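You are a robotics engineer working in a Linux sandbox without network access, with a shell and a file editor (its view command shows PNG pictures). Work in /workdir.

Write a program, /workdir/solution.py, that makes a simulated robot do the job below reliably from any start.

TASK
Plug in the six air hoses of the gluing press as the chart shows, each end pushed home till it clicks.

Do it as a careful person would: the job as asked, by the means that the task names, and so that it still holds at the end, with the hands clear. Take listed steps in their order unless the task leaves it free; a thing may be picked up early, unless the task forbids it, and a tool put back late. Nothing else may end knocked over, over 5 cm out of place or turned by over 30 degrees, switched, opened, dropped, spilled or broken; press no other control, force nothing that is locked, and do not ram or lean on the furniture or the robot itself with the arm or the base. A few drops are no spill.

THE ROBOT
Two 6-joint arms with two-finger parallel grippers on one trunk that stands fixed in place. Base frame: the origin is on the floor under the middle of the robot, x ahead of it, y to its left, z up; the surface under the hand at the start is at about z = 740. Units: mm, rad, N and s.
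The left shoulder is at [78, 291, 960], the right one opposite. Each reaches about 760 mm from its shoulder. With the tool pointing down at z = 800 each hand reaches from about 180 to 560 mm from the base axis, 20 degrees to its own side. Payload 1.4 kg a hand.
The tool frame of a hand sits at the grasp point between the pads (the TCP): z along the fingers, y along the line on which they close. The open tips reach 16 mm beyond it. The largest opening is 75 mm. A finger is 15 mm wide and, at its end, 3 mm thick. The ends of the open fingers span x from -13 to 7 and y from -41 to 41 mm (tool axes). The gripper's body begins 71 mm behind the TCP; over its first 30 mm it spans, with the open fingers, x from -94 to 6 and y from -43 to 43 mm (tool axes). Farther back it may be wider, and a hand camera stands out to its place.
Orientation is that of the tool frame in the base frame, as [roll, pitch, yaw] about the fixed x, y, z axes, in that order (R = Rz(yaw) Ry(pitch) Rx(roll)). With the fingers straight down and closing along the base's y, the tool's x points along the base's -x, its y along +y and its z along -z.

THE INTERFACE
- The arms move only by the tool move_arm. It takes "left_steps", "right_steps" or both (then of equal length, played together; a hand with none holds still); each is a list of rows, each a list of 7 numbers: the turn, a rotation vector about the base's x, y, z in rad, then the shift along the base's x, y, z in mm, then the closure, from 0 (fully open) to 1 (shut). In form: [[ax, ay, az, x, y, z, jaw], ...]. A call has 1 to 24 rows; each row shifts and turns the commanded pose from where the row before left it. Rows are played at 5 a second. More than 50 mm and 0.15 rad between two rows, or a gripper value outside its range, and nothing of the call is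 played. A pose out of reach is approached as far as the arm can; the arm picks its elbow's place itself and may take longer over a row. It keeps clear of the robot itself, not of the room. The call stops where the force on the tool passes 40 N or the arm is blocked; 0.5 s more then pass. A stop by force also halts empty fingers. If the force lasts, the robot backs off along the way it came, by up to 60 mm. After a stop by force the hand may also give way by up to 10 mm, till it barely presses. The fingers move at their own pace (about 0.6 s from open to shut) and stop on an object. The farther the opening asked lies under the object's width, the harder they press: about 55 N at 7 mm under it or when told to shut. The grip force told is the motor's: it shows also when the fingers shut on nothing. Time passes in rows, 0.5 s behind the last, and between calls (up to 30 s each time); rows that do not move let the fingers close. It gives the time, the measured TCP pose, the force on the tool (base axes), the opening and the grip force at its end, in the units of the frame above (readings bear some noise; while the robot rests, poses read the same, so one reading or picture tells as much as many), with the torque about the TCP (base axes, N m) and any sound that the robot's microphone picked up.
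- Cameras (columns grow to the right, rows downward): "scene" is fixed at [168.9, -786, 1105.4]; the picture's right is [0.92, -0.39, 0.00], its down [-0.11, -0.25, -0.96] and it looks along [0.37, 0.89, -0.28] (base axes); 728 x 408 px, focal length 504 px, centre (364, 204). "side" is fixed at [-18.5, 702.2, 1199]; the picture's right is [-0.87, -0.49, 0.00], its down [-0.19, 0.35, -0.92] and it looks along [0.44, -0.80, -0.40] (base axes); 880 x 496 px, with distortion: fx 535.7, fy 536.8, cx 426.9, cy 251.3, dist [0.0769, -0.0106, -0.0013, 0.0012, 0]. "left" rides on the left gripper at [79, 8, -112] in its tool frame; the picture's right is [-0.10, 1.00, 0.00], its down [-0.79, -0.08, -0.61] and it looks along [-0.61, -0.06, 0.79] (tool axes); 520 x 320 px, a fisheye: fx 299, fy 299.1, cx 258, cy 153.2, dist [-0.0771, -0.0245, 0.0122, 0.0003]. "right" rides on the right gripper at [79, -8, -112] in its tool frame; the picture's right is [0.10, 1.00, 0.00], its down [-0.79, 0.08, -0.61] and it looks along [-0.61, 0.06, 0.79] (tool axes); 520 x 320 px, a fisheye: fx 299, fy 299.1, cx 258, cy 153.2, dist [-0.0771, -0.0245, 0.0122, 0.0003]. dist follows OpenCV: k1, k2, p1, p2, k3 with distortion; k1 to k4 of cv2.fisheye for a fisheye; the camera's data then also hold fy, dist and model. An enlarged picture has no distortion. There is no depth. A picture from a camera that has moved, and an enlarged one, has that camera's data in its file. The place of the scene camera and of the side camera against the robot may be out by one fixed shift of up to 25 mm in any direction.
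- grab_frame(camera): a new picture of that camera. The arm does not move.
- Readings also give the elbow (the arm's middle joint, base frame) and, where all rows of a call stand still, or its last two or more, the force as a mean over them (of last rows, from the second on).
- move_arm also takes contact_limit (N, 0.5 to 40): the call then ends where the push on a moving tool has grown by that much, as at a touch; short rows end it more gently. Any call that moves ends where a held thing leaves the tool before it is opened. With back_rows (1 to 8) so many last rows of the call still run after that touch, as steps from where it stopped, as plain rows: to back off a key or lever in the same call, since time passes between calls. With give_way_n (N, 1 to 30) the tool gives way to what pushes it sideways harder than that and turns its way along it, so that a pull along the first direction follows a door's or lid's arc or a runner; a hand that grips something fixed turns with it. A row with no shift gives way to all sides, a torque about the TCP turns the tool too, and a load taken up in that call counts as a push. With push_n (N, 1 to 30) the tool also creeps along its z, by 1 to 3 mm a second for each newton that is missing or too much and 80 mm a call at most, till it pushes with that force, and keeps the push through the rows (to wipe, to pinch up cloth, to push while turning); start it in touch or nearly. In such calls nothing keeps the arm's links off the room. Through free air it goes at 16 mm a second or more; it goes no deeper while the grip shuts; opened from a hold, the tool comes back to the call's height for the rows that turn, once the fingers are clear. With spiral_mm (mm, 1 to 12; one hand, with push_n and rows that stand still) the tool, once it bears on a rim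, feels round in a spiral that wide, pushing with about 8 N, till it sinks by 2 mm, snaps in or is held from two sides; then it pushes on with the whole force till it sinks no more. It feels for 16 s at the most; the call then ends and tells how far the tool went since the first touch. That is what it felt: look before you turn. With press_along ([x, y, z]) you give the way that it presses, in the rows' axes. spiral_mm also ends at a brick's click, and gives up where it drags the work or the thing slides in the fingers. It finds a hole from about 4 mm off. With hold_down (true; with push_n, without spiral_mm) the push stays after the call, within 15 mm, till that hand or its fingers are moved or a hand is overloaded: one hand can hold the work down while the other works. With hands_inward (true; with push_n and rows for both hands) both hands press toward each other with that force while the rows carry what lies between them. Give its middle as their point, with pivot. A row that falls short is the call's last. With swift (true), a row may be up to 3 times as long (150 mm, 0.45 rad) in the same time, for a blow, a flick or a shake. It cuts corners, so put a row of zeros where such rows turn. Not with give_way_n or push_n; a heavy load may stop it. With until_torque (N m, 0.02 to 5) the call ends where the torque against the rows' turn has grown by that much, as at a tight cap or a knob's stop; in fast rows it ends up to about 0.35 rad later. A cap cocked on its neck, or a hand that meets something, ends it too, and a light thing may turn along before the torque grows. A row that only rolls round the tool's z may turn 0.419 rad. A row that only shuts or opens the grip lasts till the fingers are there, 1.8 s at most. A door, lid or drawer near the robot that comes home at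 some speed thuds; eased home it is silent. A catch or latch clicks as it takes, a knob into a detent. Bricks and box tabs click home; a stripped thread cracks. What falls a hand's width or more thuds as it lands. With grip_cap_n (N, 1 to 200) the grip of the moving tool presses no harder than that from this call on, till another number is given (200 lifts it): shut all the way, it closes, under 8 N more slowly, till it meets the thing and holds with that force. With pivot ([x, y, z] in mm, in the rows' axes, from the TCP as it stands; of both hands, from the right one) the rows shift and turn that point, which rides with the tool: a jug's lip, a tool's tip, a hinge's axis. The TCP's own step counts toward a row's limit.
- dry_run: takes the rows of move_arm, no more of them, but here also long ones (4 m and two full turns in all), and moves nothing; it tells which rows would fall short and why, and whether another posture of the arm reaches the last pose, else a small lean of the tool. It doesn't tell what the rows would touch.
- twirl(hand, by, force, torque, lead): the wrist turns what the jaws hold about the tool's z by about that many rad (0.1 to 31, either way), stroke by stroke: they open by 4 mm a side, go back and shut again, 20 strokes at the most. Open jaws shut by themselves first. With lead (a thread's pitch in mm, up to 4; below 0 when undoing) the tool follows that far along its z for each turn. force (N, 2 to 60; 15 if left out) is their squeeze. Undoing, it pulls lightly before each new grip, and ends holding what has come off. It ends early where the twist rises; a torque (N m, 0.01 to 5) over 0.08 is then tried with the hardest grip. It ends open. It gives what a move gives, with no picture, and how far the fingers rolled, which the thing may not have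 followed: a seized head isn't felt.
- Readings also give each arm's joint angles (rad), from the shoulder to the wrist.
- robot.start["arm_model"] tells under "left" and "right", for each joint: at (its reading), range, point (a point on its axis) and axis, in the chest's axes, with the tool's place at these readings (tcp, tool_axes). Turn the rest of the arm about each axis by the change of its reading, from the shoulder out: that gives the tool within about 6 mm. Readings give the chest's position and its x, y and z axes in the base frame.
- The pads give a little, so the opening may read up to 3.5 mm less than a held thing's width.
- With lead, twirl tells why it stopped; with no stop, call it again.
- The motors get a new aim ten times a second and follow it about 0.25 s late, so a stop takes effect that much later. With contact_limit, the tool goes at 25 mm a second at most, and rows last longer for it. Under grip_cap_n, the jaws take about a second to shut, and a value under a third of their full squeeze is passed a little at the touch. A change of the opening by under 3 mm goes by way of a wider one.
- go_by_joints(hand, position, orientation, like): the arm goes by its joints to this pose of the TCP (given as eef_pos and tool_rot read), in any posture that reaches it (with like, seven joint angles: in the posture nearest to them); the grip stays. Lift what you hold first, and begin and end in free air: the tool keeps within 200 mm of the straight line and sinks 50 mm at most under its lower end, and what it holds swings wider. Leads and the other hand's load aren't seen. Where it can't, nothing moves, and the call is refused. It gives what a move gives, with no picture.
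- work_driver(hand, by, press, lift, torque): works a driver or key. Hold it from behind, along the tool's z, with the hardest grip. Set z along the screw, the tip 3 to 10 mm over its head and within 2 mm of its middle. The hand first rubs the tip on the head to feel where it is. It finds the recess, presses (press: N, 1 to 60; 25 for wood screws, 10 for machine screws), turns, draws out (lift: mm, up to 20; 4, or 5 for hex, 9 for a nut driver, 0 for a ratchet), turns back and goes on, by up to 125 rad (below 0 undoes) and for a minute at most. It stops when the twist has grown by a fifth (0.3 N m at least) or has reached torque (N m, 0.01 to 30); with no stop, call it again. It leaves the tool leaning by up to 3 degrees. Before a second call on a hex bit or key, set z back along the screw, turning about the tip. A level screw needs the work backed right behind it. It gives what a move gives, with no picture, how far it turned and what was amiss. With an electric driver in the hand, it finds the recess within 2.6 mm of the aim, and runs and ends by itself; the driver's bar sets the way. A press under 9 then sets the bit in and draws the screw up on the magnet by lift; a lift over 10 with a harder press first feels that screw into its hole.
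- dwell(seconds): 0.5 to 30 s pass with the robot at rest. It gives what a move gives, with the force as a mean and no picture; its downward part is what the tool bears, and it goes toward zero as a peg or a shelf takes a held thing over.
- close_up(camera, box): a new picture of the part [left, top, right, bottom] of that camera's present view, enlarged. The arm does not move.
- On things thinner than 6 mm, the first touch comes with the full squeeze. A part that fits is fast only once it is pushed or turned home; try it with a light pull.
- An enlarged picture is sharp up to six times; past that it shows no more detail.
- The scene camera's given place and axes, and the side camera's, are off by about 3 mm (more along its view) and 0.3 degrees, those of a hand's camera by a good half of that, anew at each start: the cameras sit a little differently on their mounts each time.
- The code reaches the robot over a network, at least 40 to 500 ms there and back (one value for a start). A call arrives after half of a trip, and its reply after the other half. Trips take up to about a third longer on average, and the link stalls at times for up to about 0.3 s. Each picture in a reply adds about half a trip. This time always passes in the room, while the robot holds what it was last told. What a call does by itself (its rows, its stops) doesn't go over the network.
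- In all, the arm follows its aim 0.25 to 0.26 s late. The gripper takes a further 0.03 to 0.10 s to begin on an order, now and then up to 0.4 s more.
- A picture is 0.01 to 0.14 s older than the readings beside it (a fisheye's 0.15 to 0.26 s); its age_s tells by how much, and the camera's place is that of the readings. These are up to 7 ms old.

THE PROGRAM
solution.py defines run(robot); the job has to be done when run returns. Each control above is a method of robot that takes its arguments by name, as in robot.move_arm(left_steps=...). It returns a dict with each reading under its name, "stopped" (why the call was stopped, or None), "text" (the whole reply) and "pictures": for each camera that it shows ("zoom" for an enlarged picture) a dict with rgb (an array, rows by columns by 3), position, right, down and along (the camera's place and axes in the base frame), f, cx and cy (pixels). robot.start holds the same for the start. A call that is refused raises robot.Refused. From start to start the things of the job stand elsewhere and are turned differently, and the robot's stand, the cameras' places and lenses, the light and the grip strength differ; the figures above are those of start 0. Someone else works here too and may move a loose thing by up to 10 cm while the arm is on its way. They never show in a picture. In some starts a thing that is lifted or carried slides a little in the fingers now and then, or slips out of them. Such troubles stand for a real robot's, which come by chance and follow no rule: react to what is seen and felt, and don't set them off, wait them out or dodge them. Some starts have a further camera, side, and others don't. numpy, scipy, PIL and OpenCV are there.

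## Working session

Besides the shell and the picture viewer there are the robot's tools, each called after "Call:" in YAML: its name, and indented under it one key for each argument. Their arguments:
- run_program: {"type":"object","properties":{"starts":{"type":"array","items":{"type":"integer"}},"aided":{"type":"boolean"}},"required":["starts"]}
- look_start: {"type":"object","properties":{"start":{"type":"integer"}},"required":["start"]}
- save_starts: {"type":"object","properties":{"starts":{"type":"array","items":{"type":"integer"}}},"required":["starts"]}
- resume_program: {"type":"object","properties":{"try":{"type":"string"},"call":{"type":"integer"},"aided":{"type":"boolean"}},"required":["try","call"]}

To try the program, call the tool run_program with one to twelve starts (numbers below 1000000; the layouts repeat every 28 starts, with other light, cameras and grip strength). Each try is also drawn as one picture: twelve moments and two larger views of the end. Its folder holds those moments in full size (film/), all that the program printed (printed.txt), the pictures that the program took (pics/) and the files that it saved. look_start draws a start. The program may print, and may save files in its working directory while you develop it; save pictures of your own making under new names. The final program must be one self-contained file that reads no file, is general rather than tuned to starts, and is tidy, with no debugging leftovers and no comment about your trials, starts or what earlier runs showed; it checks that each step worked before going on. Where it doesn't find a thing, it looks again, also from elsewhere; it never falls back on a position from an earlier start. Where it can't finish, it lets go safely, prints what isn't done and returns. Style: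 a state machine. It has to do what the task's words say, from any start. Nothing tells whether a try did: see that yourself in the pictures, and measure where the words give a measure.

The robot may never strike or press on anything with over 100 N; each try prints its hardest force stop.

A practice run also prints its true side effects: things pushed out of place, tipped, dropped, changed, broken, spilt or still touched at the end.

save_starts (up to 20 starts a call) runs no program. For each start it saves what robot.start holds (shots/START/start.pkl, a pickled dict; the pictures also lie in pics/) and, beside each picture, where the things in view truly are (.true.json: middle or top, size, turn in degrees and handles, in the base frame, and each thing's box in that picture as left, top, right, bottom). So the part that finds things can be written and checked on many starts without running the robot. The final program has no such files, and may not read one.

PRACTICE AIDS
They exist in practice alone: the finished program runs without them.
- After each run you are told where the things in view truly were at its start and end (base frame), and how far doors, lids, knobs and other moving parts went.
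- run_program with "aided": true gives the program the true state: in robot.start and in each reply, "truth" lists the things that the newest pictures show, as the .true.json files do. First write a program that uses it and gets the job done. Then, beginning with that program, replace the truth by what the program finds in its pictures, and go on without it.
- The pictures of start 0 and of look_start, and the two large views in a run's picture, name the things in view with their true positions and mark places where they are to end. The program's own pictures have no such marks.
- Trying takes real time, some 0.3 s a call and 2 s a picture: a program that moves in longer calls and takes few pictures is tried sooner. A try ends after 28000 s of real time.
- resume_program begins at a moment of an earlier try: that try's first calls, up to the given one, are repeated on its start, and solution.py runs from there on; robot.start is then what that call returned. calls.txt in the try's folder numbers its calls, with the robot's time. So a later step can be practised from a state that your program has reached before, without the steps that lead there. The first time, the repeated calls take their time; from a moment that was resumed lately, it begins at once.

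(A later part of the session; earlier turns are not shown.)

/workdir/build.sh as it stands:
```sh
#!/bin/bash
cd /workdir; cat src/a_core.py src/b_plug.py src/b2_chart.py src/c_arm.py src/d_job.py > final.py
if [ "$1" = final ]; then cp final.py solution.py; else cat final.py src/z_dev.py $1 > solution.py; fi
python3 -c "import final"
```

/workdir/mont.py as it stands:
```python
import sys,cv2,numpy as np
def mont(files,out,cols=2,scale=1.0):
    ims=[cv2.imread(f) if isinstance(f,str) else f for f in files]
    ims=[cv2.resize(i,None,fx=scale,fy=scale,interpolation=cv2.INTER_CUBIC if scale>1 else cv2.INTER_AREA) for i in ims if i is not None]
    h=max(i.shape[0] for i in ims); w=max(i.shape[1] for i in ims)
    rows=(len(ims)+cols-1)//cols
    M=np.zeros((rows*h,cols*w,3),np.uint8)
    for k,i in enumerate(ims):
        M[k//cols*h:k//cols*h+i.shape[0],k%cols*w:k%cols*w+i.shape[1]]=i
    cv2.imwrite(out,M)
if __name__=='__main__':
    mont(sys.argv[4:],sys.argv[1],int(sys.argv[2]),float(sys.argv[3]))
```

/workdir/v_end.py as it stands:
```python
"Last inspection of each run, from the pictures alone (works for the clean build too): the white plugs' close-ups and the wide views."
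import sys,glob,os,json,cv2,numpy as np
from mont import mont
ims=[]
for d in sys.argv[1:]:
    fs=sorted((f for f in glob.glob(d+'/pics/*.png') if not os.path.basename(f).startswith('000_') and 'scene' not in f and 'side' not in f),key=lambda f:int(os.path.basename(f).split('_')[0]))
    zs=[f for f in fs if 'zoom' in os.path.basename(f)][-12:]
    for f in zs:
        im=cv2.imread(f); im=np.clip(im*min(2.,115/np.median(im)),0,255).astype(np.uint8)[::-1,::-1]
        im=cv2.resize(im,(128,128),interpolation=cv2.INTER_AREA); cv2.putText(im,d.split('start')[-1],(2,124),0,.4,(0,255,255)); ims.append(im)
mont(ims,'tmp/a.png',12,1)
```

Call:
run_program:
  starts: [282,283,291,292,293,294,297,298,299,300,301,302]

```text
start 282: the program ran to its end; ended at 1055 s after 619 calls; force stops 0; side effects: none; picture: runs/033_start282/film.png
truly, at the start (base frame, mm): yellow air hose middle [256.0, 344.0, 743.0]; yellow hose plug middle [381.0, 299.0, 747.0], turned -120.0 degrees; yellow hose plug middle [354.0, 262.0, 747.0], turned -120.0 degrees; blue air hose middle [300.0, 246.0, 743.0]; blue hose plug middle [424.0, 204.0, 747.0], turned -120.0 degrees; blue hose plug middle [395.0, 158.0, 747.0], turned -122.0 degrees; green air hose middle [352.0, 53.0, 743.0]; green hose plug middle [481.0, 69.0, 747.0], turned -95.0 degrees; green hose plug middle [477.0, 15.0, 747.0], turned -95.0 degrees; black air hose middle [344.0, -105.0, 743.0]; black hose plug middle [456.0, -39.0, 747.0], turned -71.0 degrees; black hose plug middle [473.0, -90.0, 747.0], turned -71.0 degrees; red air hose middle [328.0, -211.0, 744.0]; red hose plug middle [434.0, -174.0, 747.0], turned -62.0 degrees; red hose plug middle [460.0, -222.0, 747.0], turned -62.0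 degrees; white air hose middle [265.0, -220.0, 743.0]
truly, at the end (base frame, mm): yellow air hose middle [437.0, -188.0, 764.0]; yellow hose plug middle [526.0, -67.0, 772.0], turned 91.0 degrees; yellow hose plug middle [526.0, -305.0, 772.0], turned 90.0 degrees; blue air hose middle [405.0, 116.0, 765.0]; blue hose plug middle [526.0, 162.0, 772.0], turned 90.0 degrees; blue hose plug middle [526.0, 85.0, 772.0], turned 90.0 degrees; green air hose middle [447.0, 147.0, 756.0]; green hose plug middle [526.0, 9.0, 772.0], turned -90.0 degrees; green hose plug middle [526.0, 285.0, 772.0], turned -90.0 degrees; black air hose middle [401.0, -144.0, 753.0]; black hose plug middle [526.0, -105.0, 772.0], turned -90.0 degrees; black hose plug middle [526.0, -182.0, 772.0], turned -90.0 degrees; red air hose middle [416.0, 163.0, 754.0]; red hose plug middle [526.0, 245.0, 772.0], turned -90.0 degrees; red hose plug middle [526.0, 47.0, 772.0], turned -89.0 degrees; white air hose middle [413.0, -147.0, 758.0]

start 283: the program ran to its end; ended at 1032 s after 516 calls; force stops 0; side effects: none; picture: runs/033_start283/film.png
truly, at the start (base frame, mm): yellow air hose middle [370.0, 356.0, 743.0]; yellow hose plug middle [498.0, 334.0, 747.0], turned -112.0 degrees; yellow hose plug middle [478.0, 284.0, 747.0], turned -112.0 degrees; blue air hose middle [295.0, 185.0, 743.0]; blue hose plug middle [426.0, 181.0, 747.0], turned -104.0 degrees; blue hose plug middle [412.0, 128.0, 747.0], turned -104.0 degrees; green air hose middle [348.0, 60.0, 743.0]; green hose plug middle [479.0, 56.0, 747.0], turned -104.0 degrees; green hose plug middle [466.0, 4.0, 747.0], turned -104.0 degrees; black air hose middle [358.0, -90.0, 743.0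]; black hose plug middle [484.0, -56.0, 747.0], turned -87.0 degrees; black hose plug middle [487.0, -110.0, 747.0], turned -87.0 degrees; red air hose middle [286.0, -235.0, 743.0]; red hose plug middle [381.0, -145.0, 747.0], turned -59.0 degrees; red hose plug middle [409.0, -191.0, 747.0], turned -59.0 degrees; white air hose middle [306.0, -341.0, 743.0]
truly, at the end (base frame, mm): yellow air hose middle [423.0, -200.0, 764.0]; yellow hose plug middle [526.0, -67.0, 772.0], turned -89.0 degrees; yellow hose plug middle [526.0, -305.0, 772.0], turned -90.0 degrees; blue air hose middle [401.0, 127.0, 753.0]; blue hose plug middle [526.0, 162.0, 772.0], turned -90.0 degrees; blue hose plug middle [526.0, 85.0, 772.0], turned -90.0 degrees; green air hose middle [420.0, 148.0, 758.0]; green hose plug middle [526.0, 285.0, 772.0], turned -90.0 degrees; green hose plug middle [526.0, 9.0, 772.0], turned -91.0 degrees; black air hose middle [401.0, -151.0, 753.0]; black hose plug middle [526.0, -105.0, 772.0], turned -90.0 degrees; black hose plug middle [526.0, -182.0, 772.0], turned -90.0 degrees; red air hose middle [410.0, 147.0, 764.0]; red hose plug middle [526.0, 47.0, 772.0], turned 90.0 degrees; red hose plug middle [526.0, 245.0, 772.0], turned 90.0 degrees; white air hose middle [413.0, -147.0, 757.0]

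start 291: the program ran to its end; ended at 980 s after 527 calls; force stops 0; side effects: none; picture: runs/033_start291/film.png
truly, at the start (base frame, mm): yellow air hose middle [362.0, 349.0, 743.0]; yellow hose plug middle [488.0, 315.0, 747.0], turned -117.0 degrees; yellow hose plug middle [463.0, 267.0, 747.0], turned -117.0 degrees; blue air hose middle [348.0, 148.0, 744.0]; blue hose plug middle [469.0, 198.0, 747.0], turned -78.0 degrees; blue hose plug middle [479.0, 145.0, 747.0], turned -79.0 degrees; green air hose middle [357.0, 91.0, 744.0]; green hose plug middle [481.0, 64.0, 747.0], turned -110.0 degrees; green hose plug middle [471.0, 30.0, 747.0], turned -112.0 degrees; black air hose middle [343.0, 0.0, 743.0]; black hose plug middle [469.0, -32.0, 747.0], turned -116.0 degrees; black hose plug middle [446.0, -81.0, 747.0], turned -116.0 degrees; red air hose middle [318.0, -123.0, 743.0]; red hose plug middle [442.0, -164.0, 747.0], turned -121.0 degrees; red hose plug middle [414.0, -211.0, 747.0], turned -121.0 degrees; white air hose middle [299.0, -237.0, 743.0]
truly, at the end (base frame, mm): yellow air hose middle [413.0, -186.0, 762.0]; yellow hose plug middle [526.0, -305.0, 772.0], turned 90.0 degrees; yellow hose plug middle [526.0, -67.0, 772.0], turned 90.0 degrees; blue air hose middle [401.0, 123.0, 752.0]; blue hose plug middle [526.0, 162.0, 772.0], turned -90.0 degrees; blue hose plug middle [526.0, 85.0, 772.0], turned -90.0 degrees; green air hose middle [445.0, 146.0, 759.0]; green hose plug middle [526.0, 9.0, 772.0], turned -90.0 degrees; green hose plug middle [526.0, 285.0, 772.0], turned -89.0 degrees; black air hose middle [401.0, -137.0, 753.0]; black hose plug middle [526.0, -105.0, 772.0], turned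 -90.0 degrees; black hose plug middle [526.0, -182.0, 772.0], turned -90.0 degrees; red air hose middle [415.0, 167.0, 758.0]; red hose plug middle [526.0, 245.0, 772.0], turned -90.0 degrees; red hose plug middle [526.0, 47.0, 772.0], turned -90.0 degrees; white air hose middle [413.0, -147.0, 757.0]

start 292: the program ran to its end; ended at 1296 s after 658 calls; force stops 0; side effects: none; picture: runs/033_start292/film.png
truly, at the start (base frame, mm): yellow air hose middle [305.0, 351.0, 743.0]; yellow hose plug middle [433.0, 322.0, 747.0], turned -115.0 degrees; yellow hose plug middle [410.0, 273.0, 747.0], turned -115.0 degrees; blue air hose middle [259.0, 208.0, 743.0]; blue hose plug middle [381.0, 162.0, 747.0], turned -123.0 degrees; blue hose plug middle [352.0, 117.0, 747.0], turned -123.0 degrees; green air hose middle [365.0, 139.0, 745.0]; green hose plug middle [491.0, 152.0, 747.0], turned -93.0 degrees; green hose plug middle [488.0, 98.0, 747.0], turned -93.0 degrees; black air hose middle [337.0, 20.0, 743.0]; black hose plug middle [464.0, 51.0, 747.0], turned -88.0 degrees; black hose plug middle [466.0, -3.0, 747.0], turned -88.0 degrees; red air hose middle [351.0, -151.0, 743.0]; red hose plug middle [476.0, -188.0, 747.0], turned -118.0 degrees; red hose plug middle [451.0, -235.0, 747.0], turned -118.0 degrees; white air hose middle [308.0, -337.0, 743.0]
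truly, at the end (base frame, mm): yellow air hose middle [413.0, -189.0, 760.0]; yellow hose plug middle [526.0, -305.0, 772.0], turned 90.0 degrees; yellow hose plug middle [526.0, -67.0, 772.0], turned 91.0 degrees; blue air hose middle [409.0, 151.0, 754.0]; blue hose plug middle [526.0, 162.0, 772.0], turned -90.0 degrees; blue hose plug middle [526.0, 85.0, 772.0], turned -90.0 degrees; green air hose middle [420.0, 146.0, 754.0]; green hose plug middle [526.0, 285.0, 772.0], turned -90.0 degrees; green hose plug middle [526.0, 9.0, 772.0], turned -90.0 degrees; black air hose middle [401.0, -144.0, 753.0]; black hose plug middle [526.0, -105.0, 772.0], turned -90.0 degrees; black hose plug middle [526.0, -182.0, 772.0], turned -90.0 degrees; red air hose middle [411.0, 160.0, 758.0]; red hose plug middle [526.0, 245.0, 772.0], turned -91.0 degrees; red hose plug middle [526.0, 47.0, 772.0], turned -90.0 degrees; white air hose middle [413.0, -147.0, 757.0]

start 293: the program ran to its end; ended at 1003 s after 580 calls; force stops 1, the hardest at 40 N; side effects: none; picture: runs/033_start293/film.png
truly, at the start (base frame, mm): yellow air hose middle [333.0, 319.0, 743.0]; yellow hose plug middle [462.0, 296.0, 747.0], turned -112.0 degrees; yellow hose plug middle [442.0, 246.0, 747.0], turned -112.0 degrees; blue air hose middle [316.0, 203.0, 743.0]; blue hose plug middle [446.0, 195.0, 747.0], turned -106.0 degrees; blue hose plug middle [432.0, 143.0, 747.0], turned -106.0 degrees; green air hose middle [341.0, 75.0, 743.0]; green hose plug middle [472.0, 76.0, 747.0], turned -102.0 degrees; green hose plug middle [461.0, 23.0, 747.0], turned -102.0 degrees; black air hose middle [354.0, -30.0, 743.0]; black hose plug middle [481.0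, -60.0, 747.0], turned -115.0 degrees; black hose plug middle [458.0, -109.0, 747.0], turned -115.0 degrees; red air hose middle [306.0, -211.0, 743.0]; red hose plug middle [430.0, -170.0, 747.0], turned -84.0 degrees; red hose plug middle [436.0, -224.0, 747.0], turned -84.0 degrees; white air hose middle [334.0, -366.0, 743.0]
truly, at the end (base frame, mm): yellow air hose middle [413.0, -186.0, 761.0]; yellow hose plug middle [526.0, -305.0, 772.0], turned 90.0 degrees; yellow hose plug middle [526.0, -67.0, 772.0], turned 90.0 degrees; blue air hose middle [401.0, 125.0, 754.0]; blue hose plug middle [526.0, 162.0, 772.0], turned -90.0 degrees; blue hose plug middle [526.0, 85.0, 772.0], turned -90.0 degrees; green air hose middle [446.0, 144.0, 760.0]; green hose plug middle [526.0, 9.0, 772.0], turned -90.0 degrees; green hose plug middle [526.0, 285.0, 772.0], turned -90.0 degrees; black air hose middle [401.0, -146.0, 753.0]; black hose plug middle [526.0, -105.0, 772.0], turned -90.0 degrees; black hose plug middle [526.0, -182.0, 772.0], turned -90.0 degrees; red air hose middle [409.0, 147.0, 762.0]; red hose plug middle [526.0, 47.0, 772.0], turned 90.0 degrees; red hose plug middle [526.0, 245.0, 772.0], turned 90.0 degrees; white air hose middle [413.0, -147.0, 756.0]

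start 294: the program ran to its end; ended at 1021 s after 589 calls; force stops 0; side effects: none; picture: runs/033_start294/film.png
truly, at the start (base frame, mm): yellow air hose middle [359.0, 259.0, 743.0]; yellow hose plug middle [461.0, 341.0, 747.0], turned -63.0 degrees; yellow hose plug middle [485.0, 292.0, 747.0], turned -63.0 degrees; blue air hose middle [264.0, 150.0, 744.0]; blue hose plug middle [390.0, 200.0, 747.0], turned -77.0 degrees; blue hose plug middle [386.0, 159.0, 747.0], turned -74.0 degrees; green air hose middle [318.0, 98.0, 743.0]; green hose plug middle [446.0, 105.0, 747.0], turned -96.0 degrees; green hose plug middle [441.0, 51.0, 747.0], turned -99.0 degrees; black air hose middle [336.0, 1.0, 743.0]; black hose plug middle [466.0, -14.0, 747.0], turned -108.0 degrees; black hose plug middle [448.0, -65.0, 747.0], turned -108.0 degrees; red air hose middle [296.0, -233.0, 743.0]; red hose plug middle [413.0, -179.0, 747.0], turned -75.0 degrees; red hose plug middle [428.0, -231.0, 747.0], turned -75.0 degrees; white air hose middle [290.0, -326.0, 743.0]
truly, at the end (base frame, mm): yellow air hose middle [426.0, -197.0, 764.0]; yellow hose plug middle [526.0, -67.0, 772.0], turned -91.0 degrees; yellow hose plug middle [526.0, -305.0, 772.0], turned 91.0 degrees; blue air hose middle [401.0, 132.0, 753.0]; blue hose plug middle [526.0, 162.0, 772.0], turned -90.0 degrees; blue hose plug middle [526.0, 85.0, 772.0], turned -90.0 degrees; green air hose middle [445.0, 146.0, 758.0]; green hose plug middle [526.0, 9.0, 772.0], turned -90.0 degrees; green hose plug middle [526.0, 285.0, 772.0], turned -90.0 degrees; black air hose middle [401.0, -149.0, 753.0]; black hose plug middle [526.0, -105.0, 772.0], turned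 -90.0 degrees; black hose plug middle [526.0, -182.0, 772.0], turned -90.0 degrees; red air hose middle [412.0, 160.0, 760.0]; red hose plug middle [526.0, 47.0, 772.0], turned 90.0 degrees; red hose plug middle [526.0, 245.0, 772.0], turned 90.0 degrees; white air hose middle [413.0, -148.0, 757.0]

start 297: the program ran to its end; ended at 1085 s after 557 calls; force stops 0; side effects: none; picture: runs/033_start297/film.png
truly, at the start (base frame, mm): yellow air hose middle [275.0, 346.0, 743.0]; yellow hose plug middle [405.0, 328.0, 747.0], turned -110.0 degrees; yellow hose plug middle [386.0, 277.0, 747.0], turned -110.0 degrees; blue air hose middle [327.0, 176.0, 743.0]; blue hose plug middle [452.0, 213.0, 747.0], turned -85.0 degrees; blue hose plug middle [457.0, 160.0, 747.0], turned -85.0 degrees; green air hose middle [301.0, 46.0, 744.0]; green hose plug middle [430.0, 84.0, 747.0], turned -83.0 degrees; green hose plug middle [425.0, 33.0, 747.0], turned -82.0 degrees; black air hose middle [334.0, -11.0, 744.0]; black hose plug middle [463.0, -26.0, 747.0], turned -105.0 degrees; black hose plug middle [447.0, -78.0, 747.0], turned -110.0 degrees; red air hose middle [311.0, -210.0, 743.0]; red hose plug middle [426.0, -150.0, 747.0], turned -74.0 degrees; red hose plug middle [441.0, -202.0, 747.0], turned -74.0 degrees; white air hose middle [333.0, -319.0, 743.0]
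truly, at the end (base frame, mm): yellow air hose middle [413.0, -192.0, 761.0]; yellow hose plug middle [526.0, -305.0, 772.0], turned 90.0 degrees; yellow hose plug middle [526.0, -67.0, 772.0], turned 91.0 degrees; blue air hose middle [401.0, 123.0, 752.0]; blue hose plug middle [526.0, 162.0, 772.0], turned -90.0 degrees; blue hose plug middle [526.0, 85.0, 772.0], turned -90.0 degrees; green air hose middle [432.0, 124.0, 758.0]; green hose plug middle [526.0, 285.0, 772.0], turned -89.0 degrees; green hose plug middle [526.0, 9.0, 772.0], turned -90.0 degrees; black air hose middle [437.0, -75.0, 758.0]; black hose plug middle [526.0, -105.0, 772.0], turned -90.0 degrees; black hose plug middle [526.0, -182.0, 772.0], turned -90.0 degrees; red air hose middle [409.0, 145.0, 763.0]; red hose plug middle [526.0, 47.0, 772.0], turned 90.0 degrees; red hose plug middle [526.0, 245.0, 772.0], turned 89.0 degrees; white air hose middle [413.0, -147.0, 756.0]
The green hose has slipped out of the fingers.

start 298: the program ran to its end; ended at 965 s after 532 calls; force stops 0; side effects: none; picture: runs/033_start298/film.png
truly, at the start (base frame, mm): yellow air hose middle [271.0, 357.0, 744.0]; yellow hose plug middle [391.0, 304.0, 747.0], turned -126.0 degrees; yellow hose plug middle [359.0, 260.0, 747.0], turned -126.0 degrees; blue air hose middle [370.0, 245.0, 743.0]; blue hose plug middle [492.0, 199.0, 747.0], turned -123.0 degrees; blue hose plug middle [463.0, 153.0, 747.0], turned -123.0 degrees; green air hose middle [332.0, 0.0, 743.0]; green hose plug middle [436.0, 79.0, 747.0], turned -65.0 degrees; green hose plug middle [459.0, 30.0, 747.0], turned -65.0 degrees; black air hose middle [323.0, -84.0, 743.0]; black hose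 plug middle [442.0, -31.0, 747.0], turned -78.0 degrees; black hose plug middle [453.0, -83.0, 747.0], turned -78.0 degrees; red air hose middle [307.0, -205.0, 743.0]; red hose plug middle [433.0, -172.0, 747.0], turned -87.0 degrees; red hose plug middle [436.0, -226.0, 747.0], turned -87.0 degrees; white air hose middle [318.0, -338.0, 743.0]
truly, at the end (base frame, mm): yellow air hose middle [460.0, -170.0, 770.0]; yellow hose plug middle [526.0, -67.0, 772.0], turned -87.0 degrees; yellow hose plug middle [526.0, -305.0, 772.0], turned -90.0 degrees; blue air hose middle [403.0, 140.0, 752.0]; blue hose plug middle [526.0, 162.0, 772.0], turned -90.0 degrees; blue hose plug middle [526.0, 85.0, 772.0], turned -90.0 degrees; green air hose middle [421.0, 147.0, 756.0]; green hose plug middle [526.0, 285.0, 772.0], turned -90.0 degrees; green hose plug middle [526.0, 9.0, 772.0], turned -91.0 degrees; black air hose middle [401.0, -142.0, 753.0]; black hose plug middle [526.0, -105.0, 772.0], turned -90.0 degrees; black hose plug middle [526.0, -182.0, 772.0], turned -90.0 degrees; red air hose middle [408.0, 152.0, 757.0]; red hose plug middle [526.0, 245.0, 772.0], turned -90.0 degrees; red hose plug middle [526.0, 47.0, 772.0], turned -90.0 degrees; white air hose middle [413.0, -148.0, 757.0]

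start 299: the program ran to its end; ended at 1015 s after 580 calls; force stops 1, the hardest at 40 N; side effects: none; picture: runs/033_start299/film.png
truly, at the start (base frame, mm): yellow air hose middle [342.0, 243.0, 743.0]; yellow hose plug middle [466.0, 285.0, 747.0], turned -83.0 degrees; yellow hose plug middle [472.0, 232.0, 747.0], turned -83.0 degrees; blue air hose middle [268.0, 175.0, 743.0]; blue hose plug middle [396.0, 201.0, 747.0], turned -91.0 degrees; blue hose plug middle [395.0, 147.0, 747.0], turned -91.0 degrees; green air hose middle [362.0, 69.0, 743.0]; green hose plug middle [490.0, 91.0, 747.0], turned -92.0 degrees; green hose plug middle [488.0, 37.0, 747.0], turned -92.0 degrees; black air hose middle [367.0, -83.0, 743.0]; black hose plug middle [495.0, -66.0, 747.0], turned -96.0 degrees; black hose plug middle [494.0, -119.0, 747.0], turned -94.0 degrees; red air hose middle [281.0, -93.0, 744.0]; red hose plug middle [411.0, -77.0, 747.0], turned -101.0 degrees; red hose plug middle [401.0, -154.0, 747.0], turned -103.0 degrees; white air hose middle [268.0, -258.0, 743.0]
truly, at the end (base frame, mm): yellow air hose middle [413.0, -190.0, 758.0]; yellow hose plug middle [526.0, -67.0, 772.0], turned -89.0 degrees; yellow hose plug middle [526.0, -305.0, 772.0], turned -89.0 degrees; blue air hose middle [404.0, 101.0, 753.0]; blue hose plug middle [526.0, 162.0, 772.0], turned -90.0 degrees; blue hose plug middle [526.0, 85.0, 772.0], turned -90.0 degrees; green air hose middle [444.0, 139.0, 765.0]; green hose plug middle [526.0, 9.0, 772.0], turned -89.0 degrees; green hose plug middle [526.0, 285.0, 772.0], turned -90.0 degrees; black air hose middle [400.0, -145.0, 756.0]; black hose plug middle [526.0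, -105.0, 772.0], turned -90.0 degrees; black hose plug middle [526.0, -182.0, 772.0], turned -90.0 degrees; red air hose middle [423.0, 138.0, 769.0]; red hose plug middle [526.0, 47.0, 772.0], turned -90.0 degrees; red hose plug middle [526.0, 245.0, 772.0], turned -90.0 degrees; white air hose middle [413.0, -145.0, 755.0]

start 300: the program ran to its end; ended at 1051 s after 666 calls; force stops 0; side effects: none; picture: runs/033_start300/film.png
truly, at the start (base frame, mm): yellow air hose middle [356.0, 327.0, 744.0]; yellow hose plug middle [479.0, 371.0, 747.0], turned -81.0 degrees; yellow hose plug middle [487.0, 317.0, 747.0], turned -83.0 degrees; blue air hose middle [311.0, 251.0, 744.0]; blue hose plug middle [434.0, 216.0, 747.0], turned -119.0 degrees; blue hose plug middle [415.0, 167.0, 747.0], turned -118.0 degrees; green air hose middle [327.0, 89.0, 743.0]; green hose plug middle [456.0, 69.0, 747.0], turned -111.0 degrees; green hose plug middle [437.0, 19.0, 747.0], turned -111.0 degrees; black air hose middle [334.0, -25.0, 743.0]; black hose plug middle [458.0, -67.0, 747.0], turned -120.0 degrees; black hose plug middle [430.0, -113.0, 747.0], turned -120.0 degrees; red air hose middle [259.0, -178.0, 743.0]; red hose plug middle [386.0, -155.0, 747.0], turned -92.0 degrees; red hose plug middle [386.0, -210.0, 747.0], turned -92.0 degrees; white air hose middle [344.0, -207.0, 743.0]
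truly, at the end (base frame, mm): yellow air hose middle [454.0, -165.0, 776.0]; yellow hose plug middle [526.0, -67.0, 772.0], turned 91.0 degrees; yellow hose plug middle [526.0, -305.0, 772.0], turned -90.0 degrees; blue air hose middle [401.0, 111.0, 757.0]; blue hose plug middle [526.0, 162.0, 772.0], turned -90.0 degrees; blue hose plug middle [526.0, 85.0, 772.0], turned -90.0 degrees; green air hose middle [426.0, 142.0, 762.0]; green hose plug middle [526.0, 9.0, 772.0], turned 88.0 degrees; green hose plug middle [526.0, 285.0, 772.0], turned -89.0 degrees; black air hose middle [400.0, -146.0, 755.0]; black hose plug middle [526.0, -105.0, 772.0], turned -90.0 degrees; black hose plug middle [526.0, -182.0, 772.0], turned -89.0 degrees; red air hose middle [426.0, 129.0, 765.0]; red hose plug middle [526.0, 47.0, 772.0], turned 90.0 degrees; red hose plug middle [526.0, 245.0, 772.0], turned -90.0 degrees; white air hose middle [421.0, -153.0, 757.0]

start 301: the program ran to its end; ended at 1143 s after 693 calls; force stops 0; side effects: none; picture: runs/033_start301/film.png
truly, at the start (base frame, mm): yellow air hose middle [308.0, 336.0, 743.0]; yellow hose plug middle [439.0, 335.0, 747.0], turned -102.0 degrees; yellow hose plug middle [427.0, 282.0, 747.0], turned -102.0 degrees; blue air hose middle [324.0, 182.0, 744.0]; blue hose plug middle [442.0, 239.0, 747.0], turned -78.0 degrees; blue hose plug middle [453.0, 188.0, 747.0], turned -78.0 degrees; green air hose middle [331.0, 145.0, 744.0]; green hose plug middle [455.0, 115.0, 747.0], turned -115.0 degrees; green hose plug middle [438.0, 66.0, 747.0], turned -116.0 degrees; black air hose middle [368.0, -92.0, 743.0]; black hose plug middle [494.0, -57.0, 747.0], turned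 -86.0 degrees; black hose plug middle [497.0, -111.0, 747.0], turned -86.0 degrees; red air hose middle [309.0, -267.0, 743.0]; red hose plug middle [407.0, -181.0, 747.0], turned -61.0 degrees; red hose plug middle [433.0, -228.0, 747.0], turned -61.0 degrees; white air hose middle [383.0, -396.0, 743.0]
truly, at the end (base frame, mm): yellow air hose middle [429.0, -177.0, 771.0]; yellow hose plug middle [526.0, -67.0, 772.0], turned -89.0 degrees; yellow hose plug middle [526.0, -305.0, 772.0], turned 90.0 degrees; blue air hose middle [401.0, 128.0, 752.0]; blue hose plug middle [526.0, 162.0, 772.0], turned -90.0 degrees; blue hose plug middle [526.0, 85.0, 772.0], turned -90.0 degrees; green air hose middle [446.0, 150.0, 763.0]; green hose plug middle [526.0, 285.0, 772.0], turned 90.0 degrees; green hose plug middle [526.0, 9.0, 772.0], turned 90.0 degrees; black air hose middle [402.0, -145.0, 752.0]; black hose plug middle [526.0, -105.0, 772.0], turned -90.0 degrees; black hose plug middle [526.0, -182.0, 772.0], turned -90.0 degrees; red air hose middle [450.0, 162.0, 780.0]; red hose plug middle [526.0, 47.0, 772.0], turned -91.0 degrees; red hose plug middle [526.0, 245.0, 772.0], turned 91.0 degrees; white air hose middle [413.0, -147.0, 756.0]

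start 302: the program ran to its end; ended at 1300 s after 653 calls; force stops 0; side effects: none; picture: runs/033_start302/film.png
truly, at the start (base frame, mm): yellow air hose middle [266.0, 296.0, 743.0]; yellow hose plug middle [391.0, 334.0, 747.0], turned -85.0 degrees; yellow hose plug middle [396.0, 280.0, 747.0], turned -85.0 degrees; blue air hose middle [266.0, 138.0, 743.0]; blue hose plug middle [396.0, 157.0, 747.0], turned -94.0 degrees; blue hose plug middle [392.0, 103.0, 747.0], turned -94.0 degrees; green air hose middle [354.0, 79.0, 743.0]; green hose plug middle [485.0, 104.0, 747.0], turned -121.0 degrees; green hose plug middle [458.0, 57.0, 747.0], turned -121.0 degrees; black air hose middle [368.0, -26.0, 743.0]; black hose plug middle [496.0, -4.0, 747.0], turned -92.0 degrees; black hose plug middle [495.0, -58.0, 747.0], turned -92.0 degrees; red air hose middle [359.0, -122.0, 743.0]; red hose plug middle [489.0, -127.0, 747.0], turned -104.0 degrees; red hose plug middle [476.0, -180.0, 747.0], turned -104.0 degrees; white air hose middle [318.0, -298.0, 743.0]
truly, at the end (base frame, mm): yellow air hose middle [453.0, -174.0, 769.0]; yellow hose plug middle [526.0, -305.0, 772.0], turned -90.0 degrees; yellow hose plug middle [526.0, -67.0, 772.0], turned 91.0 degrees; blue air hose middle [428.0, 149.0, 760.0]; blue hose plug middle [526.0, 85.0, 772.0], turned -90.0 degrees; blue hose plug middle [526.0, 162.0, 772.0], turned 90.0 degrees; green air hose middle [429.0, 147.0, 757.0]; green hose plug middle [526.0, 285.0, 772.0], turned -90.0 degrees; green hose plug middle [526.0, 9.0, 772.0], turned -91.0 degrees; black air hose middle [401.0, -142.0, 753.0]; black hose plug middle [526.0, -105.0, 772.0], turned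 -90.0 degrees; black hose plug middle [526.0, -182.0, 772.0], turned -90.0 degrees; red air hose middle [413.0, 162.0, 761.0]; red hose plug middle [526.0, 245.0, 772.0], turned -90.0 degrees; red hose plug middle [526.0, 47.0, 772.0], turned -90.0 degrees; white air hose middle [413.0, -146.0, 757.0]
The yellow hose has slipped out of the fingers.
```

```bash
cd /workdir; python3 v_end.py runs/033_*; for s in 293 299; do ls runs/033_start$s runs/033_start$s/film; cat runs/033_start$s/printed.txt; grep -vE 's (move_arm|dwell|grab_frame|close_up)$' runs/033_start$s/calls.txt | head; done; grep -l '40\.[0-9]*\]' runs/0[12]*/log.txt | wc -l;  grep -hE ' (l|r) [0-9]+ .*(passe|over|force)' runs/0{18,19,22,30}_*/log.txt | grep -v -i contact | cut -c1-200 | head -20
```

```text
runs/033_start293:
calls.txt
film
film.png
pics
printed.txt
solution.py

runs/033_start293/film:
00_0s.png
01_63s.png
02_92s.png
03_133s.png
04_168s.png
05_240s.png
06_308s.png
07_431s.png
08_535s.png
09_744s.png
10_884s.png
11_1003s.png
runs/033_start299:
calls.txt
film
film.png
pics
printed.txt
solution.py

runs/033_start299/film:
00_0s.png
01_59s.png
02_88s.png
03_128s.png
04_183s.png
05_232s.png
06_334s.png
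07_416s.png
08_572s.png
09_786s.png
10_878s.png
11_1015s.png
83
   26 62s r 10 [  0.   0.   0.   0.   0. -20.] at [-94.8 -55.5  17. ] F [-3.   0.8  3.5] gap 23.9  stopped in row 9 (right hand): the force on the tool changed 
   59 107s r 10 [  0.   0.   0.   0.   0. -20.] at [-107.3   -4.4   17.8] F [-3.1 -0.8  5.6] gap 23.7  stopped in row 9 (right hand): the force on the tool changed 
   93 156s l 11 [  0.   0.   0.   0.   0. -22.] at [-68.8 150.9  17.1] F [-1.5  0.2  2.6] gap 23.8  stopped in row 10 (left hand): the force on the tool changed 
   120 194s l 11 [  0.   0.   0.   0.   0. -22.] at [-65.7 205.   16.8] F [-1.5  0.5  0.6] gap 23.5  stopped in row 10 (left hand): the force on the tool changed 
   153 237s l 12 [  0.   0.   0.   0.   0. -24.] at [-105.8   48.1   17.8] F [-0.5 -1.6  2.5] gap 24.0  stopped in row 10 (left hand): the force on the tool changed 
   186 296s l 11 [  0.   0.   0.   0.   0. -22.] at [-124.3   97.5   20.6] F [ 0.5 -1.5  2.6] gap 24.0  stopped in row 9 (left hand): the force on the tool changed  
   220 345s r 11 [  0.   0.   0.   0.   0. -22.] at [-101.6 -291.6   17.2] F [-2.4  1.5  3.6] gap 24.1  stopped in row 9 (right hand): the force on the tool changed 
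   251 404s r 12 [  0.   0.   0.   0.   0. -24.] at [-115.4 -299.7   17.3] F [-0.8  1.4  1.5] gap 23.8  stopped in row 11 (right hand): the force on the tool change 
   280 445s r 11 [  0.   0.   0.   0.   0. -22.] at [-280.9 -145.1   20.7] F [2.  1.1 1.8] gap 16.2  stopped in row 8 (right hand): the force on the tool changed 
   306 513s l 10 [  0.   0.   0.   0.   0. -20.] at [-128.2   36.6   17.6] F [-0.5  0.2  3.4] gap 24.4  stopped in row 9 (left hand): the force on the tool changed  
   336 566s l 10 [  0.   0.   0.   0.   0. -20.] at [-116.6    0.9   17.8] F [ 1.3 -0.2  1.9] gap 23.8  stopped in row 10 (left hand): the force on the tool changed 
   373 616s l 11 [  0.   0.   0.   0.   0. -22.] at [-273.4  399.1   18.5] F [1.4 0.3 1.8] gap 16.1  stopped in row 9 (left hand): the force on the tool changed  
   400 699s r 11 [  0.   0.   0.   0.   0. -22.] at [-165.6  -15.4   18.3] F [-3.  -2.7  5.6] gap 24.0  stopped in row 9 (right hand): the force on the tool changed 
   438 765s r 11 [  0.   0.   0.   0.   0. -22.] at [-192.5  -81.4   18.4] F [-0.8 -0.4  3.2] gap 25.7  stopped in row 10 (right hand): the force on the tool change 
   443 778s r 5 [  0.   0.   0.   0.   0. -10.] at [-149.2  -41.1   19.9] F [-0.6 -0.4  2.1] gap 14.5  stopped in row 5 (right hand): the force on the tool changed 
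   458 796s r 10 [  0.   0.   0.   0.   0. -20.] at [-161.1  -45.2   18.5] F [-0.9  0.5  2.7] gap 23.8  stopped in row 9 (right hand): the force on the tool changed 
   25 63s r 11 [  0.   0.   0.   0.   0. -22.] at [-86.2 -15.8  18.4] F [-0.7 -1.1  0.5] gap 24.0  stopped in row 10 (right hand): the force on the tool change 
   58 115s r 12 [  0.   0.   0.   0.   0. -24.] at [-59.5  16.1  18. ] F [-1.5 -0.6  2. ] gap 23.8  stopped in row 10 (right hand): the force on the tool change 
   90 162s l 10 [  0.   0.   0.   0.   0. -20.] at [-63.7 183.9  18.2] F [-4.1  1.   3.6] gap 24.0  stopped in row 9 (left hand): the force on the tool changed  
   116 199s l 11 [  0.   0.   0.   0.   0. -22.] at [-66.8 231.2  17.6] F [-1.  -1.3  2.7] gap 24.0  stopped in row 10 (left hand): the force on the tool changed 
```

View /workdir/tmp/a.png

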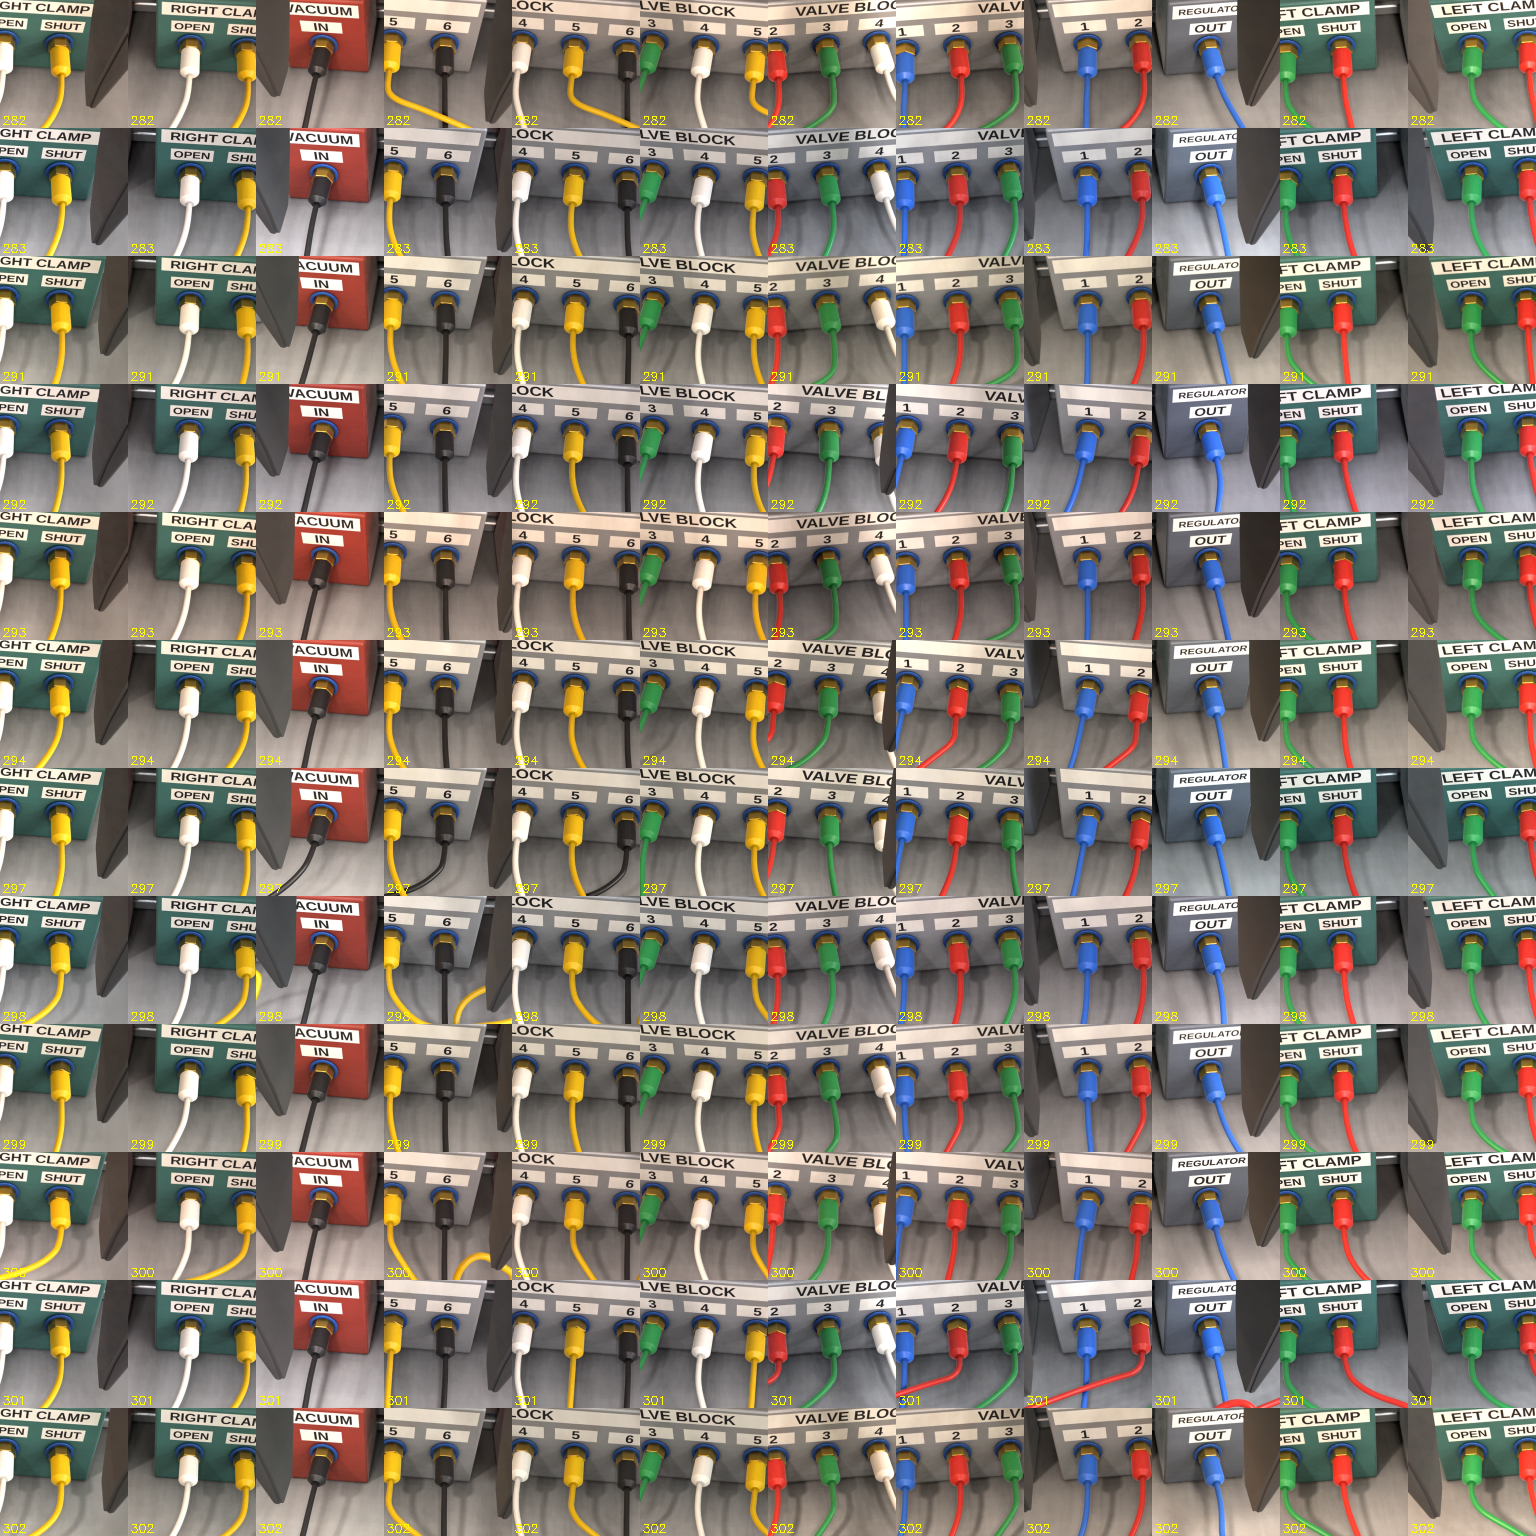

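```bash
cd /workdir && ./build.sh
```

```text
(no output)
```

Call:
run_program:
  starts: [293,299]

```text
start 293: the program ran to its end; ended at 1034 s after 608 calls; force stops 0; side effects: none; picture: runs/034_start293/film.png
truly, at the start (base frame, mm): yellow air hose middle [333.0, 319.0, 743.0]; yellow hose plug middle [462.0, 296.0, 747.0], turned -112.0 degrees; yellow hose plug middle [442.0, 246.0, 747.0], turned -112.0 degrees; blue air hose middle [316.0, 203.0, 743.0]; blue hose plug middle [446.0, 195.0, 747.0], turned -106.0 degrees; blue hose plug middle [432.0, 143.0, 747.0], turned -106.0 degrees; green air hose middle [341.0, 75.0, 743.0]; green hose plug middle [472.0, 76.0, 747.0], turned -102.0 degrees; green hose plug middle [461.0, 23.0, 747.0], turned -102.0 degrees; black air hose middle [354.0, -30.0, 743.0]; black hose plug middle [481.0, -60.0, 747.0], turned -115.0 degrees; black hose plug middle [458.0, -109.0, 747.0], turned -115.0 degrees; red air hose middle [306.0, -211.0, 743.0]; red hose plug middle [430.0, -170.0, 747.0], turned -84.0 degrees; red hose plug middle [436.0, -224.0, 747.0], turned -84.0 degrees; white air hose middle [334.0, -366.0, 743.0]
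truly, at the end (base frame, mm): yellow air hose middle [414.0, -186.0, 760.0]; yellow hose plug middle [526.0, -305.0, 772.0], turned 90.0 degrees; yellow hose plug middle [526.0, -67.0, 772.0], turned 90.0 degrees; blue air hose middle [401.0, 125.0, 754.0]; blue hose plug middle [526.0, 162.0, 772.0], turned -90.0 degrees; blue hose plug middle [526.0, 85.0, 772.0], turned -90.0 degrees; green air hose middle [446.0, 145.0, 759.0]; green hose plug middle [526.0, 9.0, 772.0], turned -90.0 degrees; green hose plug middle [526.0, 285.0, 772.0], turned -90.0 degrees; black air hose middle [401.0, -146.0, 754.0]; black hose plug middle [526.0, -105.0, 772.0], turned -90.0 degrees; black hose plug middle [526.0, -182.0, 772.0], turned -90.0 degrees; red air hose middle [408.0, 149.0, 761.0]; red hose plug middle [526.0, 47.0, 772.0], turned 91.0 degrees; red hose plug middle [526.0, 245.0, 772.0], turned 90.0 degrees; white air hose middle [452.0, -189.0, 785.0]

start 299: the program ran to its end; ended at 1004 s after 569 calls; force stops 0; side effects: none; picture: runs/034_start299/film.png
truly, at the start (base frame, mm): yellow air hose middle [342.0, 243.0, 743.0]; yellow hose plug middle [466.0, 285.0, 747.0], turned -83.0 degrees; yellow hose plug middle [472.0, 232.0, 747.0], turned -83.0 degrees; blue air hose middle [268.0, 175.0, 743.0]; blue hose plug middle [396.0, 201.0, 747.0], turned -91.0 degrees; blue hose plug middle [395.0, 147.0, 747.0], turned -91.0 degrees; green air hose middle [362.0, 69.0, 743.0]; green hose plug middle [490.0, 91.0, 747.0], turned -92.0 degrees; green hose plug middle [488.0, 37.0, 747.0], turned -92.0 degrees; black air hose middle [367.0, -83.0, 743.0]; black hose plug middle [495.0, -66.0, 747.0], turned -96.0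 degrees; black hose plug middle [494.0, -119.0, 747.0], turned -94.0 degrees; red air hose middle [281.0, -93.0, 744.0]; red hose plug middle [411.0, -77.0, 747.0], turned -101.0 degrees; red hose plug middle [401.0, -154.0, 747.0], turned -103.0 degrees; white air hose middle [268.0, -258.0, 743.0]
truly, at the end (base frame, mm): yellow air hose middle [420.0, -201.0, 765.0]; yellow hose plug middle [526.0, -67.0, 772.0], turned -90.0 degrees; yellow hose plug middle [526.0, -305.0, 772.0], turned -90.0 degrees; blue air hose middle [401.0, 126.0, 753.0]; blue hose plug middle [526.0, 162.0, 772.0], turned -91.0 degrees; blue hose plug middle [526.0, 85.0, 772.0], turned -90.0 degrees; green air hose middle [448.0, 146.0, 759.0]; green hose plug middle [526.0, 9.0, 772.0], turned -91.0 degrees; green hose plug middle [526.0, 285.0, 772.0], turned -90.0 degrees; black air hose middle [400.0, -141.0, 755.0]; black hose plug middle [526.0, -105.0, 772.0], turned -90.0 degrees; black hose plug middle [526.0, -182.0, 772.0], turned -90.0 degrees; red air hose middle [433.0, 132.0, 765.0]; red hose plug middle [526.0, 47.0, 772.0], turned -90.0 degrees; red hose plug middle [526.0, 245.0, 772.0], turned -90.0 degrees; white air hose middle [413.0, -147.0, 755.0]
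```

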